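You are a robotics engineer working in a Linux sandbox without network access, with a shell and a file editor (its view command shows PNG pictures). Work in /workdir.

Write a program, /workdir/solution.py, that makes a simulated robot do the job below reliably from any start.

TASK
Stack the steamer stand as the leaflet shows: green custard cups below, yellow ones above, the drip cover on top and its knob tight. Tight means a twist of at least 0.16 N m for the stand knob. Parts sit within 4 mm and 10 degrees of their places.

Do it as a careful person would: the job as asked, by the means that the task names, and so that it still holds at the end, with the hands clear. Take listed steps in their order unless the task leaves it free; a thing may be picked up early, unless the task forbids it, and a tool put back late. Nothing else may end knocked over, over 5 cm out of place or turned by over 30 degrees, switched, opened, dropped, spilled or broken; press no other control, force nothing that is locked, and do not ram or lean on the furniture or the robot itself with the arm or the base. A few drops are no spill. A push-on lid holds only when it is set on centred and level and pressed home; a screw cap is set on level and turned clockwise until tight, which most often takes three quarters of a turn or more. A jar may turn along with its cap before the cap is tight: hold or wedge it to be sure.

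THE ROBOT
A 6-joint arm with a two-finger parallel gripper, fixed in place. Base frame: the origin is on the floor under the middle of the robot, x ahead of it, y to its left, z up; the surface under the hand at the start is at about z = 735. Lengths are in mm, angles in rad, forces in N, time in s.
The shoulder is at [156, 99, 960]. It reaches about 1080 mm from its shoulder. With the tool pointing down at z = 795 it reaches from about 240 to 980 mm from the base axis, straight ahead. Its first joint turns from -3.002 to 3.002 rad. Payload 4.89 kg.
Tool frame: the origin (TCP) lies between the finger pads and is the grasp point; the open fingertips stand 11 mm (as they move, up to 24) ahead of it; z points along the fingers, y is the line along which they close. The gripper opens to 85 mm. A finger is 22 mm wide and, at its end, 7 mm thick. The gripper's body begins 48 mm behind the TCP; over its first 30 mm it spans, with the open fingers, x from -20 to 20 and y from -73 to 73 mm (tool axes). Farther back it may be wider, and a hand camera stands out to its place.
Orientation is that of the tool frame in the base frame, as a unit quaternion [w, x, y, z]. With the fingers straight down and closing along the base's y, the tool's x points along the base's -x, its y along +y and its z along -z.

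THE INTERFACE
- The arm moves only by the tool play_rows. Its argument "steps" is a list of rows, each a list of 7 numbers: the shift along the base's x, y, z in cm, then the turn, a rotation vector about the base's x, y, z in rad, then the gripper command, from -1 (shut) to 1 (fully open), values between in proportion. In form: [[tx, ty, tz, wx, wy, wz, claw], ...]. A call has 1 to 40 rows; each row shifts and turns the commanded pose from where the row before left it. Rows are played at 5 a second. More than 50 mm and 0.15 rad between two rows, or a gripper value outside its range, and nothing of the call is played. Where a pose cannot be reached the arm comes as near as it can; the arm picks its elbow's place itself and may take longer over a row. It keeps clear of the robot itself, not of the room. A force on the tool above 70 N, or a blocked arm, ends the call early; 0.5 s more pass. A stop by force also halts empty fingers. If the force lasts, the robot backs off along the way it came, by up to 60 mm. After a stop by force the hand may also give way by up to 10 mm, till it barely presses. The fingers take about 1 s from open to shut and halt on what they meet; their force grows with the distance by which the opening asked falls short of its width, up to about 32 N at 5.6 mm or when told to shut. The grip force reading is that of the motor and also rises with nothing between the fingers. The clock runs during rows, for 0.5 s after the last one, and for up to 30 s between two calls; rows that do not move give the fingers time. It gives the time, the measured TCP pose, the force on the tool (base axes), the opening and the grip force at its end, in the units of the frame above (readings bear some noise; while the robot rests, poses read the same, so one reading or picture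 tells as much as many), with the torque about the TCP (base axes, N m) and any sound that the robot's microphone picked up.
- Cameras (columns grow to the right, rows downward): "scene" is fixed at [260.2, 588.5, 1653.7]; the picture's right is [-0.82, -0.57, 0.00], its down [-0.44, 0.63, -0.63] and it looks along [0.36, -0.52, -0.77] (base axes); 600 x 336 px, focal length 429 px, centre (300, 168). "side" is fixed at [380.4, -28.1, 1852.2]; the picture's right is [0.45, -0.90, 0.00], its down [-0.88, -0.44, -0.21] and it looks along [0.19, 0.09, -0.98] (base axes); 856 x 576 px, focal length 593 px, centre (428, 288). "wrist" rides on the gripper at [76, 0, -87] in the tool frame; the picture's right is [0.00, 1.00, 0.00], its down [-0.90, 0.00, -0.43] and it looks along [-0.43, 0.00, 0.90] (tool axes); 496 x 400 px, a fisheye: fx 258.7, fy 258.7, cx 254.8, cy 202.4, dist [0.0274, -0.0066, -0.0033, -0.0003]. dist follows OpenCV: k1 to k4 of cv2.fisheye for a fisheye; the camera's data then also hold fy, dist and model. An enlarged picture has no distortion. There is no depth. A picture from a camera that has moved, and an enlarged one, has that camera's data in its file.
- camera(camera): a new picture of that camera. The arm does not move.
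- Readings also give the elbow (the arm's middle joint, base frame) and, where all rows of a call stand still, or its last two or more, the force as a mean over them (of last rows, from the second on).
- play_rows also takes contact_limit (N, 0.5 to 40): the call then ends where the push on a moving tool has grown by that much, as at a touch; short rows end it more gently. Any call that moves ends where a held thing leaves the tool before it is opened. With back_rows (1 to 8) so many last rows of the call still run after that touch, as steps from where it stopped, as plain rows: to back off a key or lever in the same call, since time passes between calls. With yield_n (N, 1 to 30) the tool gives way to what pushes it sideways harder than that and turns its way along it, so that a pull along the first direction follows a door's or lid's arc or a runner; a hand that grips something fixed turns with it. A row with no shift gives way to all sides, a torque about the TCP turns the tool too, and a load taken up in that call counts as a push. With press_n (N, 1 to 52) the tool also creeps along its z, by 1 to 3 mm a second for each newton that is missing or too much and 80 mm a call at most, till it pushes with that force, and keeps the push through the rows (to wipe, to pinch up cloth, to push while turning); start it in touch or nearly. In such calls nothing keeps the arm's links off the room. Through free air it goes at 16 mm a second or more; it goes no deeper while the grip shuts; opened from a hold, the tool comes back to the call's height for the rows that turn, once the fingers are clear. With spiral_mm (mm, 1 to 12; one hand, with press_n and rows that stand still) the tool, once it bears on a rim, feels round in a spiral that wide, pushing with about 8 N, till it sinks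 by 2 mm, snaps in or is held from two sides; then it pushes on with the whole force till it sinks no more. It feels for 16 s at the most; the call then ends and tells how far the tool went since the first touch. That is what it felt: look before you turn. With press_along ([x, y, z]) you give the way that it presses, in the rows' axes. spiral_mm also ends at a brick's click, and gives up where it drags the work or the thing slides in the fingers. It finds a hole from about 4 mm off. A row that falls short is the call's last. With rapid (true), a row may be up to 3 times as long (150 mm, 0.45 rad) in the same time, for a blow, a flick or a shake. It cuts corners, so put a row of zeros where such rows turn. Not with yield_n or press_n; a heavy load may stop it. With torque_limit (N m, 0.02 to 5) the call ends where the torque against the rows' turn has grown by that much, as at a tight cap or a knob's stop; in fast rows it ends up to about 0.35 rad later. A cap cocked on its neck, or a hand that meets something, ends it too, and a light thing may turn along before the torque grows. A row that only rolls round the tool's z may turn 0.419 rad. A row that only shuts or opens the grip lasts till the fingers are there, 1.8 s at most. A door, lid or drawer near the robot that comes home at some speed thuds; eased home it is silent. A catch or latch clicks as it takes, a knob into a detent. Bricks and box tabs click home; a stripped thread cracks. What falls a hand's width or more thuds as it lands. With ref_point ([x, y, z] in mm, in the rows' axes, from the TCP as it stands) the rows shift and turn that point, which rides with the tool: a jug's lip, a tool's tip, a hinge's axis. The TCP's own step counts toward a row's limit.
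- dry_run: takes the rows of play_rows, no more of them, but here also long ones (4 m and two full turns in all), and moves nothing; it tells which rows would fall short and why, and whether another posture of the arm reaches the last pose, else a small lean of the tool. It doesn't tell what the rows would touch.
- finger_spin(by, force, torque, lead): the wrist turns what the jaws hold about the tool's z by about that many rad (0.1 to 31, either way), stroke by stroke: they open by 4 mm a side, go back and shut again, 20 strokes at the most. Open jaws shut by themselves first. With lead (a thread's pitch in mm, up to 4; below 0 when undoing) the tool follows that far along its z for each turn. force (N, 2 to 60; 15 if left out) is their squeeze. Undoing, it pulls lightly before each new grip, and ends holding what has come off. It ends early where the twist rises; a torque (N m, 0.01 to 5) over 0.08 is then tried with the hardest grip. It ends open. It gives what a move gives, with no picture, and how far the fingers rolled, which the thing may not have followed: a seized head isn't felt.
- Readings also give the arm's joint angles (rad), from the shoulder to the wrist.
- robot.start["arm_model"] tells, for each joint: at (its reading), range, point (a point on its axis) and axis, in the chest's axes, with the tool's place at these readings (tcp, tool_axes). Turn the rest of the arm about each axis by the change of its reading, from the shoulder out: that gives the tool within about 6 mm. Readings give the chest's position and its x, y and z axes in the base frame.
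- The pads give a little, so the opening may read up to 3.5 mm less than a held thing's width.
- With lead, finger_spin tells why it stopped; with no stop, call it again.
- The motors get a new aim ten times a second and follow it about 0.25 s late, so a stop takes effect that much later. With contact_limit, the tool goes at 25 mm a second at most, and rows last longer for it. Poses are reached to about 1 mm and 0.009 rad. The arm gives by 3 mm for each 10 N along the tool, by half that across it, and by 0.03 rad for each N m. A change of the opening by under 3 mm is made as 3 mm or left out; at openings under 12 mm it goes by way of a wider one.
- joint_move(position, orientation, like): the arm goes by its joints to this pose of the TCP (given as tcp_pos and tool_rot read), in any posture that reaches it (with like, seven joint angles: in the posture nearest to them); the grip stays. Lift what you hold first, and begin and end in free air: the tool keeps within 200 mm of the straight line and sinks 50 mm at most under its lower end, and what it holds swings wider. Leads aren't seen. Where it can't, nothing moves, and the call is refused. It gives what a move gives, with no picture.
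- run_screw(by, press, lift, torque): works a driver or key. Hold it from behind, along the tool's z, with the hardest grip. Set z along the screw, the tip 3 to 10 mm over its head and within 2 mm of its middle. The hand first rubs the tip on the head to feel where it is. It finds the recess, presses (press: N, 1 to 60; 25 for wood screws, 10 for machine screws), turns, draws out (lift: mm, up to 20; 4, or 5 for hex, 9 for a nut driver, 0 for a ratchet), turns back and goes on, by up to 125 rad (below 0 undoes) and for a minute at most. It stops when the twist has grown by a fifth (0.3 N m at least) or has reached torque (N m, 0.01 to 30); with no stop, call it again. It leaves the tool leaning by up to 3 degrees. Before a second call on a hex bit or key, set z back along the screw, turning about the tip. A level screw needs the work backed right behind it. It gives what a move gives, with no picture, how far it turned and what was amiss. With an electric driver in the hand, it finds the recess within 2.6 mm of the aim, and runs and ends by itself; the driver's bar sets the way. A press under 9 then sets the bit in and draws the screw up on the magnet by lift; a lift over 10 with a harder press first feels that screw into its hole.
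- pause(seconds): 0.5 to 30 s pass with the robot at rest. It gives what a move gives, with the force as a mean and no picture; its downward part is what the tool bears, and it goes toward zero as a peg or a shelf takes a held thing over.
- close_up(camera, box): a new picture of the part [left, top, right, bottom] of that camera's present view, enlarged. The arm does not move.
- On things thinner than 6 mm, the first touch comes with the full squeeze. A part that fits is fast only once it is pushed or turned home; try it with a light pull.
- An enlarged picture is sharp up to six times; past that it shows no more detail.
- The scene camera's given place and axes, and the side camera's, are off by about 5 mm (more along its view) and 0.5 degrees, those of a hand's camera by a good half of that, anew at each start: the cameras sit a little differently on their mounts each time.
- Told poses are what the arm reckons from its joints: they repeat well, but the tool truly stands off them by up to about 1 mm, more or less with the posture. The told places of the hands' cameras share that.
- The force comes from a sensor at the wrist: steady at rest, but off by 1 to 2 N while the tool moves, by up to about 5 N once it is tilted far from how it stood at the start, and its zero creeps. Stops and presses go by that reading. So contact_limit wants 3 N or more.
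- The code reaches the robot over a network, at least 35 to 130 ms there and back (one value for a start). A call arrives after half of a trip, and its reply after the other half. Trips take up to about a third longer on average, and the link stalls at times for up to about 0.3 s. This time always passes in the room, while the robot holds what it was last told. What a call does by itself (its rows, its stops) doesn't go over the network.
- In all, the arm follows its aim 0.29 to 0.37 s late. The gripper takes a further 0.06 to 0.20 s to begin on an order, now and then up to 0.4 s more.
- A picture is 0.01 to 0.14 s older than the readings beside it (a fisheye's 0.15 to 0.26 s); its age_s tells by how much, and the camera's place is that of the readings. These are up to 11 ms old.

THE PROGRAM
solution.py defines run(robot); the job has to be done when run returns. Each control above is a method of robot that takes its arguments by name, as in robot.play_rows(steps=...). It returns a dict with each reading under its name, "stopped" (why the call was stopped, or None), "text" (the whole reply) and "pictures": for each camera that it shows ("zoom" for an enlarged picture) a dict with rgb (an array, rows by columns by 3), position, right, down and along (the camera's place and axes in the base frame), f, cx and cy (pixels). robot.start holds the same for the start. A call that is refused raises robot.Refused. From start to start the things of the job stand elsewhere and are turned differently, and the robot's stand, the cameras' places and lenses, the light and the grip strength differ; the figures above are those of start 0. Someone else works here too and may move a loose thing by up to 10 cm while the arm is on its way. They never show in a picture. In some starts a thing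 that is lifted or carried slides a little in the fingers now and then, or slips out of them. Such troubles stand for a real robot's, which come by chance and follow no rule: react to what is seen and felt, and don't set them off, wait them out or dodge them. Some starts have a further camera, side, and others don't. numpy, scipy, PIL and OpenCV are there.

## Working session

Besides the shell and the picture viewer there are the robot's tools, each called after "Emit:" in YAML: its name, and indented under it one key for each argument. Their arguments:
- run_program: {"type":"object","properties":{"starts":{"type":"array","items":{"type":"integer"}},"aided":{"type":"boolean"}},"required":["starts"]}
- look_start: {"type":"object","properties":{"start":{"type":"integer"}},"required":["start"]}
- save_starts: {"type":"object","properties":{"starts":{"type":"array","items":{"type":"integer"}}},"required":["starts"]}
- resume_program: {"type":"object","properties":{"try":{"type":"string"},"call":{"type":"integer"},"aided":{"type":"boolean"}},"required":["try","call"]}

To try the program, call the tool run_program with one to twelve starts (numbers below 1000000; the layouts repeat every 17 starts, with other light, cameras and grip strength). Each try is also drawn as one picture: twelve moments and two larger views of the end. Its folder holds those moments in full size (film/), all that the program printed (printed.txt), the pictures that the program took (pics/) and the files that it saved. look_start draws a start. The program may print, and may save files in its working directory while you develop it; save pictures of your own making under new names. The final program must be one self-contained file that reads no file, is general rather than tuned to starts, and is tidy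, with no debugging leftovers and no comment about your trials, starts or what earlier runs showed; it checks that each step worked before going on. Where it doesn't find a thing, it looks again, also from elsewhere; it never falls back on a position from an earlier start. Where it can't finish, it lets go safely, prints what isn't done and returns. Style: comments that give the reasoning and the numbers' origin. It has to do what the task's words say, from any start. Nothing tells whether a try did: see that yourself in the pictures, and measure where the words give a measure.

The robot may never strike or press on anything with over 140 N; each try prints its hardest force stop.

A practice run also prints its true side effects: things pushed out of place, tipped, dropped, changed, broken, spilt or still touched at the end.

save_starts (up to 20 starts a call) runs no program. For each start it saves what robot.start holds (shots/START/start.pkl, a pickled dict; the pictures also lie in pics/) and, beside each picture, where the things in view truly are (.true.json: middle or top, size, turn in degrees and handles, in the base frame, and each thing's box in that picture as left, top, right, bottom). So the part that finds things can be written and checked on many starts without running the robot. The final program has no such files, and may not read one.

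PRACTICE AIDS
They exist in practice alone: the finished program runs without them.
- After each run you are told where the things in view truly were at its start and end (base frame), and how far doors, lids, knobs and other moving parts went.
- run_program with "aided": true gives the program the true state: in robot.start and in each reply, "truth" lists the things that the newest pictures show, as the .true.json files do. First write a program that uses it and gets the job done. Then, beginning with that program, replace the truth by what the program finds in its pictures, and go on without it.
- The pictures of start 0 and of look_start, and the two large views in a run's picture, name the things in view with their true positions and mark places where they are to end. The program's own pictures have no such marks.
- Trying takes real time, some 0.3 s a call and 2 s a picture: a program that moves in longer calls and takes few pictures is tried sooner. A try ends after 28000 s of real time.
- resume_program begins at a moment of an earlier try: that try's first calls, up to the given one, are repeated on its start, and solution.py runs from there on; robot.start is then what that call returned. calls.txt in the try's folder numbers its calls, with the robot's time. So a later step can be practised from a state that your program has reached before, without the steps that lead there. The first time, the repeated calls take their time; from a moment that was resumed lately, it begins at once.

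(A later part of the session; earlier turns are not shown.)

```bash
cd /workdir && cat src/b_vision.py
```

```text
# ---------------------------------------------------------------------------- pictures

WOOD = np.array([200.0, 140.0, 101.0])  # the table top under neutral light

# Mixes of red, green and blue that are higher on a part than on all that may lie behind it.
# The post's polished sides mirror the table, so they are darker than the steel round them.
CONTRAST = {"steel": (-0.4, 0, 1), "post": (0.2, 0, -1), "black": (-1, 0, 0),
            "red": (1, -1.6, 0), "yellow": (0, 1, -1.3), "green": (-0.6, 1, -0.4)}


def camera_pose(picture):
    axes = np.array([picture["right"], picture["down"], picture["along"]], float).T
    return pose_of(picture["position"], Rotation.from_matrix(axes).as_rotvec())


def project(lens, pose, points):
    """Pixels (column, row) of points in the base frame."""
    x, y, z = apply(inverse(pose), np.atleast_2d(points)).T
    if lens.get("model") == "fisheye":
        off = np.hypot(x, y) + 1e-9
        angle = np.minimum(np.arctan2(off, z), 1.4)
        scale = angle * np.polyval([*lens["dist"][::-1], 1], angle ** 2) / off
    else:
        scale = 1 / np.maximum(z, 1.0)
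    return np.c_[lens["cx"] + lens["f"] * x * scale,
                 lens["cy"] + lens.get("fy", lens["f"]) * y * scale] - 0.5


def white_balance(rgb):
    """Channel gains that bring the table, the main orange thing in view, to its own colour."""
    pixels = rgb.reshape(-1, 3).astype(float) + 1
    r, g, b = pixels.T
    wood = (r < 250) & (r > 70) & (g < 0.85 * r) & (g > 0.55 * r) & (b < 0.88 * g) & (b > 0.5 * g)
    if wood.mean() < 0.03:
        return np.ones(3)
    return WOOD / WOOD[1] / np.median(pixels[wood] / g[wood, None], axis=0)


class View:
    """A picture, the pose of its camera, and which of its pixels are hidden by known things."""

    def __init__(self, picture, pose, gains, tool=None):
        self.lens = picture
        # Clipped again after the gains, so that what is burnt out stays white.
        self.rgb = np.minimum(picture["rgb"] * np.float32(gains / min(gains)), 255)
        self.pose, self.tool = pose, tool
        self.hidden = np.zeros(self.rgb.shape[:2], np.uint8)
        if picture.get("model") == "fisheye":  # its corners are black
            v, u = np.indices(self.hidden.shape)
            self.hidden[np.hypot(u - picture["cx"], v - picture["cy"]) > 1.05 * picture["f"]] = 1

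    def project(self, points, pose=None):
        return project(self.lens, self.pose if pose is None else pose, points)

    def pixels_per_mm(self, point):
        return self.lens["f"] / np.linalg.norm(point - self.pose[:3, 3])

    def shows(self, pixels):
        rows, columns = self.hidden.shape
        u, v = np.round(pixels).astype(int).T
        inside = (u > 1) & (u < columns - 2) & (v > 1) & (v < rows - 2)
        return inside & (self.hidden[v.clip(0, rows - 1), u.clip(0, columns - 1)] == 0)

    def hide(self, points):
        """Mark the picture of a convex body as telling nothing."""
        hull = cv2.convexHull(np.round(self.project(points).clip(-9999, 9999)).astype(np.int32))
        cv2.fillConvexPoly(self.hidden, hull, 1)

    def hide_part(self, kind, pose, margin=1.0):
        for solid in kind.solids:
            self.hide(apply(pose, solid_points([(r + margin, z) for r, z in solid])))

    def hide_hand(self, opening):
        for low, high in finger_boxes(opening):
            self.hide(apply(self.tool, box_points(low, high, 15)))

    def colours(self):
        """Masks by material. Ratios of channels, taken against the wood's, ignore shade."""
        r, g, b = (cv2.GaussianBlur(self.rgb, (0, 0), 0.6) + 4).transpose(2, 0, 1)
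        greener = np.log(g / r) - np.log(WOOD[1] / WOOD[0])
        bluer = np.log(b / g) - np.log(WOOD[2] / WOOD[1])
        wood = (abs(greener + 0.02) < 0.21) & (abs(greener - 0.5 * bluer) < 0.2) & (bluer > -0.6)
        wood &= r > 0.4 * np.median(r[wood]) if wood.any() else False
        near_sum, near_count = (cv2.blur(np.float32(m), (51, 51)) for m in (r * wood, wood))
        light = (near_sum + 1.5) / (near_count + 0.01)  # of the wood nearby, else 150
        red = (greener < -0.42) & (bluer > -0.3)
        tinted = (greener - bluer > 0.25) & (greener > 0.05) & (r > 0.25 * light)
        black = (r < np.where(greener > 0.18, 0.7, 0.55) * light) & ~red & ~tinted
        return {"wood": wood & ~black & ~tinted, "black": black, "red": red,
                "green": tinted & (greener > 0.39), "yellow": tinted & (greener <= 0.39),
                "steel": (greener > 0.19) & (bluer > 0.15) & ~black & ~tinted}

    def plan(self, xs, ys, z):
        """The masks as they lie on a level plane, and "seen" for where that plane is in view."""
        x, y = np.meshgrid(xs, ys)
        pixels = self.project(np.c_[x.ravel(), y.ravel(), np.full(x.size, z)])
        eye = self.pose[:3, 3]
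        steep = np.hypot(x - eye[0], y - eye[1]) < 1.9 * (eye[2] - z)
        seen = self.shows(pixels).reshape(x.shape) & steep
        grid = pixels.reshape(*x.shape, 2).astype(np.float32)
        plan = {name: seen & (cv2.remap(np.float32(mask), grid, None, cv2.INTER_LINEAR) > 0.5)
                for name, mask in self.colours().items()}
        # Wood that is cut off from the table top is floor or other furniture.
        _, labels = cv2.connectedComponents(np.uint8(plan["wood"]))
        if labels.any():
            plan["wood"] = labels == 1 + np.bincount(labels.ravel())[1:].argmax()
        plan["seen"] = seen
        return plan


# ---------------------------------------------------------------------------- finding parts

CELL = 2.0  # mm to a cell of a plan


@dataclass(eq=False)
class Part:
    """A loose part on the table."""
    kind: Kind
    xy: np.ndarray
    yaw: float = 0.0
    slant: float = 0.0  # how slantwise it was seen, and so how rough its place is
    failures: int = 0
    seen: View = None   # the picture that it was found in


def share(mask, seen, kernel):
    """At each cell: the share of `mask` in the kernel's seen cells, and the share that is seen."""
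    kernel = np.float32(kernel) / kernel.sum()
    hits, known = (cv2.filter2D(np.float32(m), -1, kernel, borderType=cv2.BORDER_CONSTANT)
                   for m in (mask, seen))
    return hits / np.maximum(known, 1e-3), known


def annulus(inner, outer):
    span = np.arange(-int(outer / CELL) - 1, int(outer / CELL) + 2) * CELL
    distance = np.hypot(*np.meshgrid(span, span))
    return (distance >= inner) & (distance <= outer)


def plan_under(view, z):
    eye = view.pose[:3, 3]
    span = np.arange(-1.7, 1.7, CELL / (eye[2] - z)) * (eye[2] - z)
    return eye[0] + span, eye[1] + span, view.plan(eye[0] + span, eye[1] + span, z)


def rim_score(plan, radius):
    """At each cell: how well a circle round it has steel just inside and wood just outside."""
    inside, known = share(plan["steel"], plan["seen"], annulus(radius - 6, radius - 1))
    outside, _ = share(plan["wood"], plan["seen"], annulus(radius + 2, radius + 7))
    return inside * outside * (known > 0.7)


def find_discs(xs, ys, plan):
    """The foot, the cover and the tiers. The foot is smaller; a tier shows wood in its holes."""
    scores = np.array([rim_score(plan, FOOT.radius), rim_score(plan, TIER.radius)])
    x, y = np.meshgrid(xs, ys)
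    found = []
    while scores.max() > 0.62:
        large, row, column = np.unravel_index(scores.argmax(), scores.shape)
        xy = np.array([xs[column], ys[row]])
        distance = np.hypot(x - xy[0], y - xy[1])
        scores[:, distance < 100] = 0
        band = plan["seen"] & (abs(distance - HOLE_CIRCLE) < 12)
        holes = band & ~plan["steel"]
        if holes.sum() < 0.25 * band.sum():
            found.append(Part(COVER if large else FOOT, xy))
        elif large:
            # Four holes make a fourth harmonic round the hub; its phase is their turn.
            phase = np.angle(np.exp(4j * np.arctan2(y[holes] - xy[1], x[holes] - xy[0])).sum())
            found.append(Part(TIER, xy, phase / 4 + np.pi / 4))
    return found


def shadow_area(kind, slant):
    """Area of a small part's picture on the table, seen at this tangent from the vertical."""
    tall = kind.height * {KNOB: 0.6, GREEN: 0.7, YELLOW: 0.7}.get(kind, 1.0)
    blur = 0.8 if kind.colour == "black" else 1.05  # light spreads into what is dark
    return blur * (np.pi * kind.radius ** 2 + 2 * kind.radius * tall * slant)


def find_small(xs, ys, plan, eye, z):
    """Cups, spacers and the knob: patches of their size and colour with wood round them."""
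    found = []
    strange = plan["seen"] & ~plan["wood"]
    # Whole patches come first, as glare may bleach a cup's middle; a part that touches
    # something else in the picture still stands out by its own colour.
    for mask in (strange, plan["black"], plan["red"], plan["green"], plan["yellow"]):
        mask = cv2.morphologyEx(np.uint8(mask), cv2.MORPH_OPEN, np.ones((3, 3), np.uint8))
        for contour in cv2.findContours(mask, cv2.RETR_LIST, cv2.CHAIN_APPROX_NONE)[0]:
            hull = cv2.convexHull(contour)
            if not 150 < cv2.contourArea(hull) * CELL ** 2 < 6000:
                continue
            patch = cv2.fillConvexPoly(np.zeros_like(mask), hull, 1)
            near, far = (cv2.dilate(patch, np.ones((n, n), np.uint8)) > 0 for n in (5, 11))
            patch, border = patch > 0, far & ~near
            if (plan["seen"][near].mean() < 0.97 or strange[patch].mean() < 0.75
                    or plan["wood"][border].mean() < 0.55):
                continue
            rows, columns = np.nonzero(patch)
            offset = np.array([xs[columns].mean(), ys[rows].mean()]) - eye[:2]
            slant = np.linalg.norm(offset) / (eye[2] - z)
            part = {name: plan[name][patch].mean() for name in ("black", "red", "green", "yellow")}
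            if part["red"] > 0.3:
                kinds = [LONG]
            elif part["black"] > 0.5:
                kinds = [SHORT, KNOB]
            elif part["green"] + part["yellow"] > 0.1:
                kinds = [GREEN if part["green"] > 0.03 else YELLOW]
            else:
                continue
            area = patch.sum() * CELL ** 2
            shrink = {k: 1 - 0.6 * k.height / (eye[2] - z) for k in kinds}
            misfit = {k: abs(np.log(area * shrink[k] ** 2 / shadow_area(k, slant))) for k in kinds}
            kind = min(kinds, key=misfit.get)
            xy = eye[:2] + offset * shrink[kind]
            if misfit[kind] < 0.5 and all(apart(xy, p.xy) > p.kind.radius + 6 for p in found):
                found.append(Part(kind, xy, slant=slant))
    return found


def find_parts(view, table):
    """All loose parts that a picture shows, and the plan that they were found in."""
    xs, ys, plan = plan_under(view, table)
    eye = view.pose[:3, 3]
    discs = find_discs(xs, ys, plan)
    for disc in discs:
        offset, rim = disc.xy - eye[:2], disc.kind.solids[0][1][1]
        disc.slant = np.linalg.norm(offset) / (eye[2] - table)
        disc.xy = disc.xy - offset * rim / (eye[2] - table)  # the rim lies over the table
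    found = discs + find_small(xs, ys, plan, eye, table)
    return [part for part in found if part.slant < 1.3], (xs, ys, plan)


def find_leaflet(xs, ys, wood, seen, table):
    """Pose of the leaflet's lower edge (x along it, y to the back), or None.

    It is a straight edge of the leaflet's length with wood before it and at both its ends,
    which tells it from the wall and from the edges of the table."""
    cell = xs[1] - xs[0]
    span = np.arange(-int(250 / cell), int(250 / cell) + 1) * cell
    x, y = np.meshgrid(span, span)
    best, pose = 0.2, None
    for yaw in np.radians(np.arange(0, 360, 3.0)):
        along, back = x * np.cos(yaw) + y * np.sin(yaw), y * np.cos(yaw) - x * np.sin(yaw)
        edge = abs(along) < LEAFLET_HALF - 5
        score = share(seen & ~wood, np.ones_like(seen), edge & (back > 2) & (back < 25))[0]
        score *= share(wood, seen, edge & (back < -2) & (back > -25))[0]
        for side in (-1, 1):
            end = (abs(side * along - LEAFLET_HALF - 17) < 12) & (back > 0) & (back < 30)
            score *= share(wood, seen, end)[0]
        if score.max() > best:
            row, column = np.unravel_index(score.argmax(), score.shape)
            best, pose = score.max(), upright((xs[column], ys[row]), table, yaw)
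    return pose


# ---------------------------------------------------------------------------- fitting outlines
# An edge model gives points on a part (own frame) and, in the picture, the normals that
# lead from the part's own colour outward.

def normals_of(view, pose, points, tangents, outward):
    pixels = view.project(apply(pose, points))
    along, out = (view.project(apply(pose, points + 0.01 * d)) - pixels for d in (tangents, outward))
    normals = np.c_[along[:, 1], -along[:, 0]] / (np.linalg.norm(along, axis=1)[:, None] + 1e-12)
    return normals * np.sign((normals * out).sum(1))[:, None]


def disc_edges(view, kind, pose):
    """Rims of the upper faces. The walls below them mirror the wood and don't count."""
    circles = [((0, 0), kind.radius, kind.solids[0][1][1], 120, 1)]
    if kind is COVER:
        circles.append(((0, 0), 6.3, 28.8, 20, -1))
    if kind is TIER:
        for a in np.arange(4) * np.pi / 2:
            circles.append((HOLE_CIRCLE * heading(a + np.pi / 4), HOLE_RADIUS, 3, 32, -1))
            circles += [(r * heading(a), 2.4, 3, 6, -1) for r in (28, 42, 56, 70)]  # steam holes
    points = np.vstack([ring(r, z, n, centre) for centre, r, z, n, _ in circles])
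    outward = np.vstack([ring(sign, 0, n) for _, _, _, n, sign in circles])
    return points, normals_of(view, pose, points, np.cross(outward, (0, 0, 1)), outward)


def post_edges(view, kind, pose):
    """The border of those sides of the post that face the camera."""
    eye = apply(inverse(pose), view.pose[:3, 3])
    up = np.array([0.0, 0.0, 1.0])
    edges = []
    for face in ring(1, 0, 4):
        if eye @ face <= POST_HALF:
            continue
        across = np.cross(up, face)
        edges += [(POST_HALF * face + s * across + SHOULDER * up, across, up)
                  for s in np.linspace(-3.5, 3.5, 24)]
        for side in (across, -across):
            if eye @ side <= POST_HALF:
                edges += [(POST_HALF * (face + side) + z * up, up, side)
                          for z in np.linspace(105, SHOULDER - 1, 24)]
    points, tangents, outward = np.array(edges).reshape(-1, 3, 3).transpose(1, 0, 2)
    return points, normals_of(view, pose, points, tangents, outward)


def outline_edges(view, kind, pose):
    """The silhouette of a turned part: its pieces' hulls, where no other piece covers them."""
    pieces = []
    for solid in kind.solids:
        points = solid_points(solid, 96)
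        pixels = np.float32(view.project(apply(pose, points)))
        order = cv2.convexHull(pixels, returnPoints=False)[:, 0]
        pieces.append((points[order], pixels[order]))
    all_points, all_normals = [], []
    for points, pixels in pieces:
        closed, steps = np.vstack([points, points[:1]]), np.roll(pixels, -1, 0) - pixels
        way = np.r_[0, np.cumsum(np.linalg.norm(steps, axis=1))]
        at = np.linspace(0, way[-1], 120, endpoint=False)
        samples = np.array([np.interp(at, way, c) for c in closed.T]).T
        tangents = steps[np.searchsorted(way, at, "right") - 1]
        normals = np.c_[tangents[:, 1], -tangents[:, 0]] / np.linalg.norm(tangents, axis=1)[:, None]
        seen_at = view.project(apply(pose, samples))
        normals *= np.sign(((seen_at - pixels.mean(0)) * normals).sum(1))[:, None]
        free = [all(other is pixels or cv2.pointPolygonTest(other, tuple(p), True) < -1
                    for _, other in pieces) for p in seen_at]
        all_points.append(samples[free])
        all_normals.append(normals[free])
    return np.vstack(all_points), np.vstack(all_normals)


@dataclass
class Fit:
    pose: np.ndarray
    quality: float       # share of the outline in view that lies on an edge
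    points: np.ndarray   # these are the points that do, with their edges and normals
    edges: np.ndarray
    normals: np.ndarray

    def good(self, least=0.55):
        return self.quality > least and len(self.points) >= 25


def search_edges(view, image, pixels, normals, span):
    """The steepest fall of the image along each normal, within `span` pixels."""
    steps = np.arange(-span - 3, span + 3.1, 0.5)
    line = pixels[:, None] + steps[None, :, None] * normals[:, None]
    profile = map_coordinates(image, [line[..., 1], line[..., 0]], order=1, mode="nearest")
    blur = max(2.0, span / 5)
    fall = -gaussian_filter1d(profile, blur, axis=1, order=1) * blur * 2.5  # height of a step
    fall *= view.shows(line.reshape(-1, 2)).reshape(fall.shape)
    peak = fall[:, 5:-5].argmax(1) + 5
    before, top, after = (fall[np.arange(len(pixels)), peak + k] for k in (-1, 0, 1))
    shift = ((before - after) / np.minimum(before - 2 * top + after, -1e-9)).clip(-1, 1)
    return pixels + (steps[peak] + 0.25 * shift)[:, None] * normals, top > 7  # over the grain


def fit_pose(view, kind, start, spread, search=4.0, frame=None):
    """Fit a part's outline to the picture, beginning at the pose `start`.

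    `spread` tells how far the pose may be off: three shifts and three turns, along and about
    the axes of `frame` (by default the base's, through the part). Edges are sought up to
    `search` mm away at first, and ever nearer as the fit settles."""
    model = disc_edges if kind in DISCS else post_edges if kind is POST else outline_edges
    image = cv2.GaussianBlur(view.rgb @ np.float32(CONTRAST[kind.colour]), (0, 0), 0.8)
    frame = pose_of(start[:3, 3]) if frame is None else frame
    spread = np.maximum(spread, 1e-6)
    local = inverse(frame) @ start
    scale = view.pixels_per_mm(apply(start, (0, 0, SHOULDER if kind is POST else 10)))
    near = max(1.3 if kind is KNOB else 0.35, 0.8 / scale)  # the knob's lobes swing by 1 mm

    def posed(x):
        return frame @ pose_of(x[:3] * spread[:3], x[3:] * spread[3:]) @ local

    x = np.zeros(6)
    for span in np.geomspace(max(search, 2 * near), 2 * near, 6):
        points, normals = model(view, kind, posed(x))
        pixels = view.project(apply(posed(x), points))
        shown = view.shows(pixels)
        if shown.sum() < 12:
            return Fit(start, 0.0, points[:0], pixels[:0], normals[:0])
        edges, found = search_edges(view, image, pixels[shown], normals[shown], span * scale)
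        points, normals, edges = points[shown][found], normals[shown][found], edges[found]

        def misses(x):
            return ((view.project(apply(posed(x), points)) - edges) * normals).sum(1) / scale

        # Neighbouring edge points err alike, so all together count as 20 good to 0.1 mm.
        trust = 20 / 0.1 ** 2 / shown.sum()
        slopes = np.array([misses(x + 1e-3 * d) - misses(x) for d in np.eye(6)]).T / 1e-3
        for _ in range(5):
            miss = misses(x)
            weighted = slopes.T * trust / (1 + (miss / (0.3 * span)) ** 2) ** 2
            x = x - np.linalg.solve(weighted @ slopes + np.eye(6), weighted @ miss + x)
    on = abs(misses(x)) < near
    return Fit(posed(x), on.sum() / shown.sum(), points[on], edges[on], normals[on])


def fit_post(view, foot):
    """The post, whose place is known from the foot and whose turn is tried all round."""
    fits = [fit_pose(view, POST, upright(foot[:2, 3], foot[2, 3], yaw),
                     (0.7, 0.7, 0.5, 0, 0, 0.2), 1.5) for yaw in np.radians(np.arange(0, 90, 10))]
    return max(fits, key=lambda fit: fit.quality)


def solve_mount(shots, table):
    """Correction of the hand camera's told pose, from one tier seen with several turns of the hand.

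    An error of the mount turns with the hand while the tier stays, which tells the two apart."""
    first = shots[0][1].pose
    tier = upright(first[:2, 3], table, yaw_of(first))
    # Mount: as the robot's data sheet has it. Tier: flat on the table, whose height is known.
    spread = np.array([3, 3, 3, 0.006, 0.006, 0.006, 10, 10, 0.2, 0.003, 0.003, 0.1])

    def misses(x):
        mount, shift = (pose_of(v[:3], v[3:]) for v in np.split(x * spread, 2))
        parts = [x]
        for view, fit in shots:
            pixels = view.project(apply(tier @ shift, fit.points), view.pose @ mount)
            miss = ((pixels - fit.edges) * fit.normals).sum(1) / view.pixels_per_mm(tier[:3, 3])
            parts.append(miss / 0.1 * np.sqrt(20 / len(miss)))
        return np.concatenate(parts)

    result = least_squares(misses, np.zeros(12))
    x = result.x * spread
    error = np.sqrt(np.sum(result.fun[12:] ** 2) / (20 * len(shots))) * 0.1
    return pose_of(x[:3], x[3:6]), error
```

```bash
cd /workdir && cat src/d_world.py dev/tail.py dev/lg.sh dev/build.sh; ls runs | tail -8; ls runs/008_start0 | head -20
```

```text
# ---------------------------------------------------------------------------- the table

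class World:
    """What is known to be where."""

    PITCH = 6.0  # mm to a cell of the table's map

    def __init__(self):
        self.table = 735.0   # as the task gives it, until the fingers have touched it
        self.loose = []
        self.newest = None   # the last wide picture
        self.leaflet = None
        self.stand = None    # pose of the foot, turned as the post is
        self.stack = []      # (kind, pose on the stand) of what has been set
        self.xs = self.ys = np.arange(-1300, 1300, self.PITCH)
        self.wood = np.zeros((len(self.ys), len(self.xs)), bool)
        self.seen = self.wood.copy()

    def on_stand(self):
        if self.stand is None:
            return []
        return [(kind, self.stand @ pose)
                for kind, pose in [(FOOT, np.eye(4)), (POST, np.eye(4))] + self.stack]

    def take_in(self, view):
        """Bring the map and the list of loose parts up to date with a wide picture."""
        for kind, pose in self.on_stand():
            view.hide_part(kind, pose, 3)
        coarse = view.plan(self.xs, self.ys, self.table)
        self.wood |= coarse["wood"]
        self.seen |= coarse["seen"]
        found, (xs, ys, plan) = find_parts(view, self.table)
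        for old in list(self.loose):
            place = np.hypot(*np.meshgrid(xs - old.xy[0], ys - old.xy[1])) < old.kind.radius + 8
            if place.any() and plan["wood"][place].mean() > 0.93:
                self.loose.remove(old)
        self.newest = view
        for new in found:
            new.seen = view
            twins = [old for old in self.loose
                     if apart(old.xy, new.xy) < 0.8 * (old.kind.radius + new.kind.radius) + 4]
            for old in twins:
                # Glare may bleach green to yellow, never the other way round.
                if {old.kind, new.kind} == set(CUPS) and old.failures == 0:
                    old.kind = new.kind = GREEN
                new.failures = max(new.failures, old.failures)
            if all(new.slant < max(old.slant, 0.9) or apart(old.xy, new.xy) > 15 for old in twins):
                self.loose = [old for old in self.loose if old not in twins] + [new]

    def gaps(self, points, but=None):
        """Distance of each point from all that stands on the table; parts count as cylinders."""
        things = self.on_stand() + [(part.kind, upright(part.xy, self.table))
                                    for part in self.loose if part is not but]
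        gaps = np.full(len(points), 200.0)
        for kind, pose in things:
            beside = np.hypot(*(points[:, :2] - pose[:2, 3]).T)
            if beside.min() < kind.radius + 100:
                for radius, top in (circle for solid in kind.solids for circle in solid[1:]):
                    out, over = beside - radius, points[:, 2] - pose[2, 3] - top
                    gaps = np.minimum(gaps, np.hypot(out.clip(0), over.clip(0)))
        if self.leaflet is not None:
            x, y, z = apply(inverse(self.leaflet), points).T
            before = z * np.sin(LEAFLET_LEAN) - y * np.cos(LEAFLET_LEAN)
            gaps = np.minimum(gaps, np.max([abs(x) - LEAFLET_HALF, before, y - LEAFLET_DEPTH,
                                            z - LEAFLET_HEIGHT], axis=0) - 4)  # its place is rough
        return gaps

    def free_spots(self, kind, arm):
        """Bare places for a part, within easy reach: roomy and near ones first."""
        x, y = np.meshgrid(self.xs, self.ys)
        bare = self.wood.copy()
        for xy, radius in ([(part.xy, part.kind.radius) for part in self.loose]
                           + [(self.stand[:2, 3], TIER.radius + 40)]):
            bare &= np.hypot(x - xy[0], y - xy[1]) > radius
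        room = cv2.distanceTransform(np.uint8(bare), cv2.DIST_L2, 5) * self.PITCH - kind.radius
        radius, here = np.hypot(x - arm.centre[0], y - arm.centre[1]), arm.pose[:2, 3]
        score = np.minimum(room, 45) - 0.05 * np.hypot(x - here[0], y - here[1])
        score[(radius < 380) | (radius > 800) | (room < 8)] = -np.inf
        while np.isfinite(score.max()):
            xy = np.array([x.flat[score.argmax()], y.flat[score.argmax()]])
            score[np.hypot(x - xy[0], y - xy[1]) < 40] = -np.inf
            yield xy


# ======== development logging (not part of the final program) ========
import pickle as _pk, time as _tm, sys as _sys, traceback as _tb
_LOG = open('log.txt', 'w'); _N = [0, 0]; _T0 = _tm.time(); _JOB = [None]; _TRUTH = [None]
def _log(*a):
    print(*a, file=_LOG); _LOG.flush()
def _f(x, n=1): return np.round(np.asarray(x, float), n).tolist()
class _Proxy:
    def __init__(s, r): s.r = r; s.start = r.start; s.Refused = r.Refused
    def __getattr__(s, name):
        def call(**k):
            t = _tm.time(); r = getattr(s.r, name)(**k); _N[0] += 1
            if 'tcp_pos' in r:
                extra = [l for l in r['text'].split('\n') if not any(l.startswith(p) for p in ('time_s', 'tcp_pos', 'tool_rot', 'ft_force', 'moment', 'opening', 'finger_force', 'joint angles', 'elbow', 'chest', 'mean force', 'truth', 'joints allow'))]
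                _log('  #%d' % _N[0], name, len(k.get('steps', [])), {a: b for a, b in k.items() if a != 'steps'} or '', 't=%.0f' % r['time_s'], r['tcp_pos'], 'F', r['ft_force'], 'M', r['moment'], 'op', r['opening'], r['finger_force'], 'j6', r['joint angles'][-1], '(%.0fs)' % (_tm.time() - t), ' | '.join(extra)[:300])
            else:
                _N[1] += 1; p = list(r['pictures'].values())[0]
                _pk.dump(dict(pic=dict(p), truth=r.get('truth'), opening=_JOB[0].arm.opening, mount=_JOB[0].eye.mount, gains=_JOB[0].eye.gains, told=_JOB[0].eye.told, held=_JOB[0].held and (_JOB[0].held[0].name, _JOB[0].held[1])), open('p%03d.pkl' % _N[0], 'wb'))
                _log('  #%d' % _N[0], name, k)
            if r.get('truth'): _TRUTH[0] = r['truth']
            return r
        return call
def _tr(kind, pose):
    if not _TRUTH[0]: return ''
    t = min(_TRUTH[0], key=lambda t: np.linalg.norm(apply(pose, (0, 0, kind.height / 2)) - t['centre']))
    return 'TRUE %s %s yaw %s tilt %s z %s' % (t['name'][:12], t['centre'], t['yaw'], t['tilt'], t['foot_top_z'])
_fit_pose = fit_pose
def fit_pose(view, kind, start, *a, **k):
    f = _fit_pose(view, kind, start, *a, **k)
    if _sys._getframe(1).f_code.co_name in ('<listcomp>', 'fit_post'): return f
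    d = view.tool[:3, :3].T @ (f.pose[:3, 3] - start[:3, 3])
    _log('    fit', _sys._getframe(1).f_code.co_name, kind.name, 'q=%.2f n=%d' % (f.quality, len(f.points)), _f(f.pose[:3, 3]), 'yaw %.1f tilt %.1f' % (np.degrees(yaw_of(f.pose)), np.degrees(tilt_of(f.pose))), 'd_tool', _f(d), _f(np.degrees(view.tool[:3, :3].T @ turn_between(start, f.pose))), _tr(kind, f.pose))
    o = view.rgb[..., ::-1].clip(0, 255).astype(np.uint8).copy(); o[view.hidden > 0] = o[view.hidden > 0] // 4 * 3 + np.uint8([50, 0, 50])
    for p in view.project(apply(f.pose, f.points)) if len(f.points) else []: cv2.circle(o, tuple(np.round(p * 8).astype(int)), 12, (255, 0, 0), -1, cv2.LINE_AA, 3)
    cv2.imwrite('f%03d.jpg' % _N[0], o)
    return f
def _wrap(cls, name, show=None):
    fn = getattr(cls, name) if cls else globals()[name]
    def w(*a, **k):
        if cls and not show: _log('>', name, *[getattr(x, 'name', None) or getattr(getattr(x, 'kind', None), 'name', None) or (_f(x) if np.size(x) < 4 else '') for x in a[1:] if not callable(x)])
        try: r = fn(*a, **k)
        except Trouble as e:
            if not getattr(e, 'logged', 0): _log('!! TROUBLE in', name, e); e.logged = 1
            raise
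        if show: _log('    =', name, show(a, r))
        return r
    setattr(cls, name, w) if cls else globals().__setitem__(name, w)
for _n in [n for n in vars(Job) if callable(getattr(Job, n)) and n not in ('__init__', 'body', 'gap', 'route', 'travel', 'pose_for', 'over_stand', 'stand_view', 'underside', 'holding', 'roll', 'fit_deck')]: _wrap(Job, _n)
_wrap(Job, 'travel', lambda a, r: _f(a[0].arm.to_polar(a[1]), 2))
_wrap(World, 'take_in', lambda a, r: '%d: ' % len(a[0].loose) + ' '.join('%s%s(%.0f,%.0f)' % ('*' * (p.seen is a[0].newest), ''.join(w[0] for w in p.kind.name.split()), *p.xy) for p in sorted(a[0].loose, key=lambda p: p.kind.name)))
_wrap(None, 'find_leaflet', lambda a, r: None if r is None else (_f(r[:3, 3]), round(np.degrees(yaw_of(r)))))
_wrap(None, 'solve_mount', lambda a, r: (_f(r[0][:3, 3], 2), _f(r[1], 2), 'table', a[1]))
_wrap(None, 'fit_post', lambda a, r: ('q=%.2f' % r.quality, _f(r.pose[:3, 3] - a[1][:3, 3]), 'yaw %.1f' % np.degrees(yaw_of(r.pose)), _tr(FOOT, a[1])))
_init = Job.__init__
def _ini(s, robot): _init(s, robot); _JOB[0] = s
Job.__init__ = _ini
_step = Job.step
def _stp(s, *a):
    _log('== STEP', len(s.world.stack), 'call', _N[0], 'real %.0f' % (_tm.time() - _T0))
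    _pk.dump(dict(mount=s.eye.mount, gains=s.eye.gains, told=s.eye.told, table=s.world.table, stand=s.world.stand), open('state%03d.pkl' % _N[0], 'wb'))
    return _step(s, *a)
Job.step = _stp
_run = run
def run(robot):
    try: _run(_Proxy(robot))
    except Exception:
        _log(_tb.format_exc()); print(_tb.format_exc()[-400:])
    _log('END real %.0f' % (_tm.time() - _T0))
#!/bin/sh
# lg.sh run from to : log lines between two call numbers
awk -v a=$2 -v b=$3 '/^  #/{n=substr($1,2)+0} n>=a&&n<=b' /workdir/runs/$1/log.txt | grep -v "close_up\| camera {\|= travel\|> fetch\|> find \|> plan_grasp\|> check_hold\|> locate_stand\|> measure\|> let_go" | sed 's/joints allow[^|]*|\?//; s/play_rows //; s/the force on the tool changed by as much.*//; s/, /,/g' | cut -c1-${4:-220}
#!/bin/sh
cd /workdir; cat src/[a-z]_*.py > solution.py
[ "$1" = final ] || cat dev/tail.py >> solution.py
python3 -c "import ast;ast.parse(open('/workdir/solution.py').read())" && wc -l solution.py
007_start0
007_start4
008_start0
008_start1
008_start2
008_start3
008_start4
008_start5
calls.txt
f025.jpg
f027.jpg
f029.jpg
f031.jpg
f033.jpg
f039.jpg
f044.jpg
f046.jpg
f047.jpg
f052.jpg
f053.jpg
f058.jpg
f063.jpg
f065.jpg
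f067.jpg
f073.jpg
f078.jpg
f083.jpg
f085.jpg
```

```bash
cd /workdir && for s in 0 1 2 5; do echo == $s; awk '/> screw_on/{f=1} f' runs/008_start$s/log.txt | sed 's/joints allow[^|]*|\?//; s/play_rows //; s/, /,/g' | cut -c1-260 | (if [ $s = 0 ]; then cat; else tail -12; fi); done; cat runs/008_start0/printed.txt | tail -30
```

```text
== 0
> screw_on 138.0
> hover_over_post 2.3
  #322 33  t=560 [418.9,6.0,938.6] F [-0.3,-0.1,-0.5] M [0.04,-0.07,0.0] op 31.5 31.3 j6 -2.695 (7s) 
    = travel [358.56,0.02,939.19,2.7,0.0]
> locate_stand
  #323 close_up {'camera': 'wrist','box': [129,54,377,302]}
    fit fit_deck drip cover q=1.00 n=88 [418.6,6.0,844.6] yaw 1.3 tilt 0.0 d_tool [-0.2,0.2,0.1] [-0.0,0.0,0.0] TRUE drip cover [419.0,6.0,859.0] yaw -168.0 tilt 0 z [844.0,874.0]
> check_hold
  #324 close_up {'camera': 'wrist','box': [197,197,309,309]}
    fit check_hold knob q=1.00 n=101 [419.0,5.8,905.0] yaw 133.5 tilt 0.4 d_tool [-0.1,-0.1,-0.2] [-0.0,-0.1,-0.0] TRUE stand knob [419.0,6.0,919.0] yaw -115.0 tilt 0 z [904.0,934.0]
  #325 2  t=562 [418.3,7.2,923.9] F [-0.2,0.4,0.3] M [-0.06,-0.05,-0.01] op 31.5 31.5 j6 -2.709 (1s) 
  #326 6 {'contact_limit': 4} t=563 [418.3,6.1,914.4] F [-0.1,0.1,0.8] M [0.01,-0.07,0.0] op 31.5 31.4 j6 -2.697 (4s) stopped in row 5: the force on the tool changed by as much as was asked; the commanded pose now lies on the row's line,as far along as the too
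  #327 13 {'press_n': 8,'torque_limit': 0.2} t=567 [418.3,5.6,913.5] F [-0.7,1.7,5.0] M [-0.07,0.05,0.01] op 31.5 31.2 j6 2.597 (15s) 
  #328 2  t=569 [418.3,5.6,913.5] F [0.4,0.6,-0.7] M [-0.07,0.03,-0.02] op 44.9 0.1 j6 2.599 (4s) 
  #329 13  t=572 [418.4,5.4,910.9] F [-0.2,0.3,0.2] M [-0.01,-0.01,-0.01] op 44.9 0.0 j6 -2.7 (2s) 
  #330 2  t=575 [418.6,5.6,911.2] F [2.8,2.9,0.0] M [-0.05,-0.07,-0.02] op 31.5 31.1 j6 -2.7 (8s) 
  #331 13 {'press_n': 8,'torque_limit': 0.2} t=579 [418.7,5.9,910.5] F [0.7,2.6,8.4] M [0.25,0.01,-0.02] op 31.5 31.2 j6 2.602 (17s) 
  #332 2  t=581 [418.7,5.9,910.5] F [-0.8,-0.2,0.0] M [0.04,-0.11,-0.03] op 44.9 0.0 j6 2.604 (4s) 
  #333 13  t=584 [418.7,5.6,908.1] F [-0.4,0.3,-0.2] M [-0.04,-0.06,-0.03] op 44.9 0.0 j6 -2.7 (3s) 
  #334 2  t=586 [419.0,5.8,908.2] F [2.0,2.8,2.2] M [0.08,-0.2,-0.03] op 31.5 31.1 j6 -2.7 (8s) 
  #335 13 {'press_n': 8,'torque_limit': 0.2} t=590 [419.1,5.7,907.5] F [1.9,2.6,5.9] M [0.07,0.01,0.02] op 31.5 31.7 j6 2.599 (16s) 
  #336 2  t=592 [419.1,5.7,907.5] F [0.8,0.0,0.1] M [0.02,0.09,-0.01] op 44.9 0.1 j6 2.602 (4s) 
  #337 13  t=595 [418.5,5.4,905.0] F [0.7,0.1,-0.6] M [-0.01,0.09,-0.01] op 44.9 0.0 j6 -2.695 (3s) 
  #338 2  t=598 [418.9,5.8,905.2] F [3.6,2.5,-0.2] M [0.0,0.0,-0.02] op 31.3 31.2 j6 -2.697 (8s) 
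  #339 13 {'press_n': 8,'torque_limit': 0.2} t=601 [418.7,5.7,904.3] F [2.1,3.5,7.3] M [-0.07,0.09,0.0] op 31.3 30.9 j6 2.599 (18s) 
  #340 2  t=603 [418.7,5.7,904.3] F [-0.4,0.3,-0.3] M [-0.05,-0.08,-0.02] op 44.9 0.0 j6 2.602 (5s) 
  #341 13  t=607 [418.3,5.8,901.7] F [0.0,0.5,-0.1] M [-0.05,0.0,0.0] op 44.9 0.0 j6 -2.698 (3s) 
  #342 2  t=609 [418.5,6.0,901.9] F [2.8,2.7,0.0] M [-0.04,-0.07,0.0] op 31.5 31.6 j6 -2.698 (8s) 
  #343 13 {'press_n': 8,'torque_limit': 0.2} t=613 [418.4,5.7,900.8] F [-1.7,1.5,9.1] M [0.02,0.02,0.02] op 31.5 30.8 j6 2.601 (19s) 
  #344 2  t=615 [418.4,5.8,900.8] F [-0.3,0.2,0.8] M [-0.01,-0.05,-0.01] op 44.9 0.1 j6 2.602 (6s) 
  #345 13  t=619 [418.8,5.6,898.2] F [0.1,0.1,-0.2] M [0.02,-0.01,-0.02] op 44.9 0.0 j6 -2.693 (3s) 
  #346 2  t=621 [419.0,5.9,898.4] F [3.2,2.4,0.3] M [0.02,-0.04,-0.02] op 31.5 30.8 j6 -2.693 (8s) 
  #347 13 {'press_n': 8,'torque_limit': 0.2} t=625 [418.9,5.7,897.2] F [1.3,1.9,4.6] M [0.12,-0.15,0.02] op 31.5 31.0 j6 2.597 (18s) 
  #348 2  t=627 [418.9,5.7,897.2] F [-0.8,-0.1,-0.2] M [0.01,-0.13,0.01] op 44.4 0.1 j6 2.599 (5s) 
  #349 13  t=630 [418.7,5.4,894.8] F [-0.8,-0.6,0.1] M [0.11,-0.12,-0.01] op 44.9 0.0 j6 -2.697 (2s) 
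  #350 2  t=633 [418.9,5.6,895.0] F [3.0,2.2,-0.2] M [0.01,-0.03,-0.03] op 31.5 30.5 j6 -2.698 (9s) 
  #351 13 {'press_n': 8,'torque_limit': 0.2} t=637 [418.6,5.5,894.1] F [0.0,2.9,8.1] M [0.05,-0.14,0.02] op 31.5 30.9 j6 2.599 (18s) 
  #352 2  t=639 [418.6,5.6,894.2] F [0.1,0.6,-0.3] M [-0.06,0.01,-0.02] op 44.4 0.1 j6 2.601 (6s) 
  #353 13  t=642 [418.2,5.6,890.8] F [0.3,0.2,-0.2] M [-0.01,0.04,-0.01] op 44.9 0.1 j6 -2.698 (3s) 
  #354 2  t=644 [418.4,5.8,891.1] F [3.3,2.6,-0.1] M [-0.02,-0.02,-0.01] op 31.5 31.2 j6 -2.698 (8s) 
  #355 13 {'press_n': 8,'torque_limit': 0.2} t=646 [418.7,5.9,890.9] F [0.7,1.2,0.4] M [-0.11,-0.02,-0.28] op 31.5 31.4 j6 -1.667 (8s) stopped in row 4: the torque grew by the amount asked; the commanded pose is now the measured one
  #356 pause 0 {'seconds': 1} t=648 [418.7,5.9,890.9] F [-1.3,0.9,2.8] M [0.04,-0.19,-0.18] op 31.5 30.7 j6 -1.689 (7s) 
> let_go
  #357 2  t=649 [418.7,5.9,890.9] F [-0.2,0.1,-0.2] M [0.02,-0.05,-0.03] op 45.5 0.0 j6 -1.689 (3s) 
  #358 3  t=651 [418.8,5.8,941.4] F [-0.6,0.5,-0.5] M [-0.06,-0.11,-0.03] op 45.5 0.1 j6 -1.689 (1s) 
  #359 camera {'camera': 'wrist'}
END real 908
== 1
  #423 2  t=723 [672.0,519.1,888.3] F [-0.2,1.2,-0.5] M [-0.14,-0.01,-0.01] op 31.2 34.8 j6 -2.707 (8s) 
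  #424 13 {'press_n': 8,'torque_limit': 0.2} t=727 [672.2,519.1,886.3] F [0.7,-1.8,6.2] M [-0.2,-0.36,0.01] op 31.2 35.4 j6 2.601 (17s) 
  #425 2  t=729 [672.2,519.1,886.3] F [0.1,0.7,0.2] M [-0.11,0.02,-0.01] op 45.1 0.1 j6 2.602 (4s) 
  #426 13  t=732 [672.0,520.1,882.3] F [0.4,0.5,-0.3] M [-0.08,0.07,-0.01] op 45.1 0.0 j6 -2.709 (2s) 
  #427 2  t=734 [672.0,519.6,882.5] F [-0.7,0.4,0.3] M [-0.09,0.05,-0.01] op 31.2 31.8 j6 -2.707 (9s) 
  #428 13 {'press_n': 8,'torque_limit': 0.2} t=739 [672.3,519.2,882.0] F [0.1,1.1,0.4] M [-0.07,0.32,-0.08] op 31.2 31.7 j6 2.442 (25s) stopped in row 13: the torque grew by the amount asked; the commanded pose is now the measured one
  #429 pause 0 {'seconds': 1} t=740 [672.3,519.2,882.0] F [-0.4,1.4,0.4] M [-0.08,0.26,-0.02] op 31.2 31.5 j6 2.44 (11s) 
> let_go
  #430 2  t=742 [673.1,519.6,881.2] F [0.1,1.0,-0.8] M [-0.13,0.01,-0.01] op 45.1 0.1 j6 2.443 (4s) 
  #431 3  t=743 [673.1,519.7,931.5] F [0.0,0.7,-0.6] M [-0.1,0.01,-0.01] op 45.1 0.1 j6 2.443 (1s) 
  #432 camera {'camera': 'wrist'}
END real 1005
== 2
  #347 2  t=628 [481.1,2.3,894.1] F [-2.7,-1.8,0.9] M [0.02,0.0,-0.01] op 31.2 21.7 j6 -2.693 (9s) 
  #348 13 {'press_n': 8,'torque_limit': 0.2} t=632 [481.1,2.3,891.8] F [-2.3,-4.4,5.3] M [0.36,0.18,0.02] op 31.2 21.1 j6 2.597 (18s) 
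  #349 2  t=634 [481.1,2.2,891.8] F [0.3,0.2,0.1] M [-0.02,0.03,-0.01] op 44.9 0.0 j6 2.599 (5s) 
  #350 13  t=637 [481.4,3.1,889.4] F [0.5,0.4,0.4] M [-0.05,0.05,0.0] op 44.9 0.1 j6 -2.693 (2s) 
  #351 2  t=639 [480.8,2.4,889.8] F [-2.8,-1.8,1.0] M [-0.05,0.04,0.0] op 31.2 21.3 j6 -2.695 (8s) 
  #352 13 {'press_n': 8,'torque_limit': 0.2} t=641 [481.4,2.3,888.9] F [-0.1,0.0,0.0] M [-0.34,-0.03,-0.28] op 31.2 21.1 j6 -0.768 (10s) stopped in row 7: the torque grew by the amount asked; the commanded pose is now the measured one
  #353 pause 0 {'seconds': 1} t=643 [481.4,2.3,888.9] F [2.4,-0.2,0.0] M [-0.2,0.01,-0.21] op 31.2 21.4 j6 -0.824 (8s) 
> let_go
  #354 2  t=644 [481.4,2.2,888.9] F [0.8,0.4,0.1] M [-0.06,0.1,-0.01] op 44.9 0.1 j6 -0.829 (3s) 
  #355 3  t=646 [481.2,2.5,939.3] F [0.4,-0.1,0.3] M [0.01,0.06,-0.03] op 44.9 0.1 j6 -0.829 (1s) 
  #356 camera {'camera': 'wrist'}
END real 864
== 5
  #377 2  t=635 [557.4,554.4,889.0] F [-0.2,1.5,-0.1] M [0.01,0.01,0.03] op 30.7 24.8 j6 -2.716 (5s) 
  #378 13 {'press_n': 8,'torque_limit': 0.2} t=639 [557.8,554.2,886.3] F [-0.3,-2.5,6.7] M [-0.11,-0.26,0.08] op 30.7 24.9 j6 2.592 (19s) 
  #379 2  t=641 [557.7,554.2,886.3] F [-0.5,-0.2,-0.2] M [0.02,-0.05,0.03] op 45.5 0.2 j6 2.594 (4s) 
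  #380 13  t=644 [557.8,554.7,882.5] F [-0.3,0.0,0.3] M [-0.03,-0.01,0.02] op 45.5 0.0 j6 -2.721 (3s) 
  #381 2  t=646 [557.9,554.9,882.9] F [-0.4,-0.1,2.7] M [0.06,-0.01,0.02] op 30.7 24.6 j6 -2.721 (9s) 
  #382 13 {'press_n': 8,'torque_limit': 0.2} t=651 [558.1,554.8,882.2] F [0.4,0.9,1.2] M [-0.06,0.27,-0.13] op 31.2 25.2 j6 1.025 (31s) stopped in row 10: the torque grew by the amount asked; the commanded pose is now the measured one
  #383 pause 0 {'seconds': 1} t=653 [558.1,554.8,882.2] F [-0.3,0.9,0.0] M [-0.09,0.18,-0.03] op 31.2 25.0 j6 1.019 (10s) 
> let_go
  #384 2  t=654 [558.0,554.8,882.2] F [-0.2,0.0,-0.4] M [0.0,-0.03,0.04] op 44.7 0.1 j6 1.019 (4s) 
  #385 3  t=656 [558.0,554.7,932.2] F [-0.1,-0.3,-0.3] M [0.03,0.01,0.03] op 44.7 0.1 j6 1.019 (1s) 
  #386 camera {'camera': 'wrist'}
END real 913
```

```bash
cd /workdir && for s in 1 2 5; do echo == $s; awk '/> screw_on/{f=1} f' runs/008_start$s/log.txt | grep "press_n\|contact_limit" | sed 's/joints allow[^|]*|\?//; s/play_rows //; s/, /,/g' | cut -c1-200 ; done; ls runs/008_start0 | grep -v "^[fp][0-9]"; cat runs/008_start0/printed.txt; tail -5 runs/008_start0/calls.txt
```

```text
== 1
  #403 6 {'contact_limit': 4} t=667 [671.8,518.9,914.3] F [0.3,1.4,0.0] M [-0.14,-0.05,0.0] op 31.7 40.1 j6 -2.702 (5s) stopped in row 6: the force on the tool changed by as much as was asked; the com
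  #404 13 {'press_n': 8,'torque_limit': 0.2} t=671 [672.0,518.3,913.0] F [-0.1,-1.7,7.8] M [-0.21,0.15,0.03] op 31.7 40.2 j6 2.597 (18s) 
  #408 13 {'press_n': 8,'torque_limit': 0.2} t=682 [671.8,518.2,908.2] F [-1.8,-3.4,7.0] M [-0.11,0.11,0.01] op 31.7 39.4 j6 2.597 (17s) 
  #412 13 {'press_n': 8,'torque_limit': 0.2} t=694 [672.0,518.4,903.2] F [-1.3,-2.6,6.5] M [-0.13,0.06,0.02] op 31.7 39.7 j6 2.601 (18s) 
  #416 13 {'press_n': 8,'torque_limit': 0.2} t=704 [671.9,518.5,898.0] F [-0.5,-3.4,7.1] M [-0.16,0.07,0.02] op 31.7 38.7 j6 2.597 (19s) 
  #420 13 {'press_n': 8,'torque_limit': 0.2} t=716 [672.0,518.6,892.2] F [-1.6,-2.9,7.1] M [-0.26,-0.25,0.01] op 31.7 32.0 j6 2.597 (17s) 
  #424 13 {'press_n': 8,'torque_limit': 0.2} t=727 [672.2,519.1,886.3] F [0.7,-1.8,6.2] M [-0.2,-0.36,0.01] op 31.2 35.4 j6 2.601 (17s) 
  #428 13 {'press_n': 8,'torque_limit': 0.2} t=739 [672.3,519.2,882.0] F [0.1,1.1,0.4] M [-0.07,0.32,-0.08] op 31.2 31.7 j6 2.442 (25s) stopped in row 13: the torque grew by the amount asked; the comm
== 2
  #323 6 {'contact_limit': 4} t=558 [481.4,2.2,918.6] F [-0.8,0.1,0.9] M [-0.04,0.05,0.0] op 31.7 21.2 j6 -2.697 (3s) stopped in row 4: the force on the tool changed by as much as was asked; the comma
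  #324 13 {'press_n': 8,'torque_limit': 0.2} t=562 [481.2,2.0,914.0] F [-3.6,-2.0,5.7] M [0.02,0.09,0.02] op 31.7 20.9 j6 2.601 (16s) 
  #328 13 {'press_n': 8,'torque_limit': 0.2} t=574 [480.9,2.0,910.7] F [-4.4,-1.4,6.4] M [0.05,-0.02,0.01] op 31.7 21.8 j6 2.592 (16s) 
  #332 13 {'press_n': 8,'torque_limit': 0.2} t=585 [481.1,2.0,907.3] F [-4.9,-1.6,8.7] M [0.24,0.05,0.02] op 31.7 21.2 j6 2.594 (17s) 
  #336 13 {'press_n': 8,'torque_limit': 0.2} t=597 [481.1,2.0,903.9] F [-4.3,-1.8,9.0] M [0.24,0.15,0.03] op 31.7 21.8 j6 2.594 (18s) 
  #340 13 {'press_n': 8,'torque_limit': 0.2} t=608 [481.0,2.1,899.9] F [-3.0,-3.9,8.9] M [0.18,0.14,0.02] op 31.7 21.7 j6 2.594 (19s) 
  #344 13 {'press_n': 8,'torque_limit': 0.2} t=620 [480.7,1.9,896.0] F [-2.6,-3.9,5.8] M [0.26,0.07,0.02] op 31.2 21.6 j6 2.594 (19s) 
  #348 13 {'press_n': 8,'torque_limit': 0.2} t=632 [481.1,2.3,891.8] F [-2.3,-4.4,5.3] M [0.36,0.18,0.02] op 31.2 21.1 j6 2.597 (18s) 
  #352 13 {'press_n': 8,'torque_limit': 0.2} t=641 [481.4,2.3,888.9] F [-0.1,0.0,0.0] M [-0.34,-0.03,-0.28] op 31.2 21.1 j6 -0.768 (10s) stopped in row 7: the torque grew by the amount asked; the comm
== 5
  #357 6 {'contact_limit': 4} t=580 [558.3,554.4,914.6] F [0.3,1.0,0.3] M [-0.01,-0.04,0.02] op 31.7 27.8 j6 -2.702 (5s) stopped in row 5: the force on the tool changed by as much as was asked; the co
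  #358 13 {'press_n': 8,'torque_limit': 0.2} t=584 [558.1,554.7,913.6] F [1.8,3.5,5.4] M [-0.04,-0.12,0.05] op 31.7 28.0 j6 2.601 (17s) 
  #362 13 {'press_n': 8,'torque_limit': 0.2} t=595 [557.8,554.1,909.5] F [-2.2,-0.9,7.3] M [-0.04,-0.2,0.07] op 31.7 27.7 j6 2.595 (17s) 
  #366 13 {'press_n': 8,'torque_limit': 0.2} t=606 [557.9,554.2,905.0] F [0.8,1.1,7.4] M [-0.11,-0.21,0.06] op 31.7 28.4 j6 2.595 (17s) 
  #370 13 {'press_n': 8,'torque_limit': 0.2} t=617 [557.8,554.1,899.6] F [-0.8,-1.0,8.0] M [0.05,-0.27,0.05] op 31.7 28.4 j6 2.592 (18s) 
  #374 13 {'press_n': 8,'torque_limit': 0.2} t=628 [557.8,554.4,893.2] F [0.5,0.9,7.2] M [-0.1,-0.37,0.07] op 31.2 27.9 j6 2.588 (19s) 
  #378 13 {'press_n': 8,'torque_limit': 0.2} t=639 [557.8,554.2,886.3] F [-0.3,-2.5,6.7] M [-0.11,-0.26,0.08] op 30.7 24.9 j6 2.592 (19s) 
  #382 13 {'press_n': 8,'torque_limit': 0.2} t=651 [558.1,554.8,882.2] F [0.4,0.9,1.2] M [-0.06,0.27,-0.13] op 31.2 25.2 j6 1.025 (31s) stopped in row 10: the torque grew by the amount asked; the comm
calls.txt
film
film.png
log.txt
pics
printed.txt
solution.py
state034.pkl
state053.pkl
state073.pkl
state093.pkl
state113.pkl
state133.pkl
state153.pkl
state172.pkl
state191.pkl
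state211.pkl
state231.pkl
state251.pkl
state271.pkl
state290.pkl
state311.pkl
355 646.1 s play_rows
356 647.7 s pause
357 649.2 s play_rows
358 650.6 s play_rows
359 650.7 s camera
```

```bash
cd /workdir && grep -n "TROUBLE\|== STEP" runs/008_start3/log.txt runs/008_start4/log.txt runs/008_start5/log.txt runs/008_start1/log.txt | grep -B1 TROUBLE | cut -c1-200
```

```text
runs/008_start3/log.txt:166:== STEP 2 call 72 real 167
runs/008_start3/log.txt:188:!! TROUBLE in pick_up the fingers missed the green cup
--
runs/008_start3/log.txt:329:== STEP 5 call 143 real 289
runs/008_start3/log.txt:375:!! TROUBLE in measure the green cup isn't as it was seen
runs/008_start3/log.txt:391:!! TROUBLE in measure the green cup isn't as it was seen
runs/008_start3/log.txt:407:!! TROUBLE in measure the green cup isn't as it was seen
runs/008_start3/log.txt:423:!! TROUBLE in measure the green cup isn't as it was seen
runs/008_start3/log.txt:424:!! TROUBLE in step the green cup couldn't be set
--
runs/008_start4/log.txt:122:== STEP 1 call 53 real 123
runs/008_start4/log.txt:144:!! TROUBLE in pick_up the fingers missed the cup tier
--
runs/008_start4/log.txt:282:== STEP 4 call 123 real 246
runs/008_start4/log.txt:303:!! TROUBLE in pick_up a move was stopped: stopped in row 5: the held thing left the tool; the commanded pose is now the measured one
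--
runs/008_start4/log.txt:446:== STEP 7 call 194 real 372
runs/008_start4/log.txt:481:!! TROUBLE in travel no free way
runs/008_start4/log.txt:486:!! TROUBLE in travel no free way
runs/008_start4/log.txt:491:!! TROUBLE in travel no free way
runs/008_start4/log.txt:496:!! TROUBLE in travel no free way
runs/008_start4/log.txt:497:!! TROUBLE in step the cup tier couldn't be set
--
runs/008_start5/log.txt:213:== STEP 3 call 92 real 198
runs/008_start5/log.txt:230:!! TROUBLE in measure the green cup isn't as it was seen
--
runs/008_start5/log.txt:681:== STEP 12 call 292 real 565
runs/008_start5/log.txt:702:!! TROUBLE in pick_up a move was stopped: stopped in row 5: the held thing left the tool; the commanded pose is now the measured one
```

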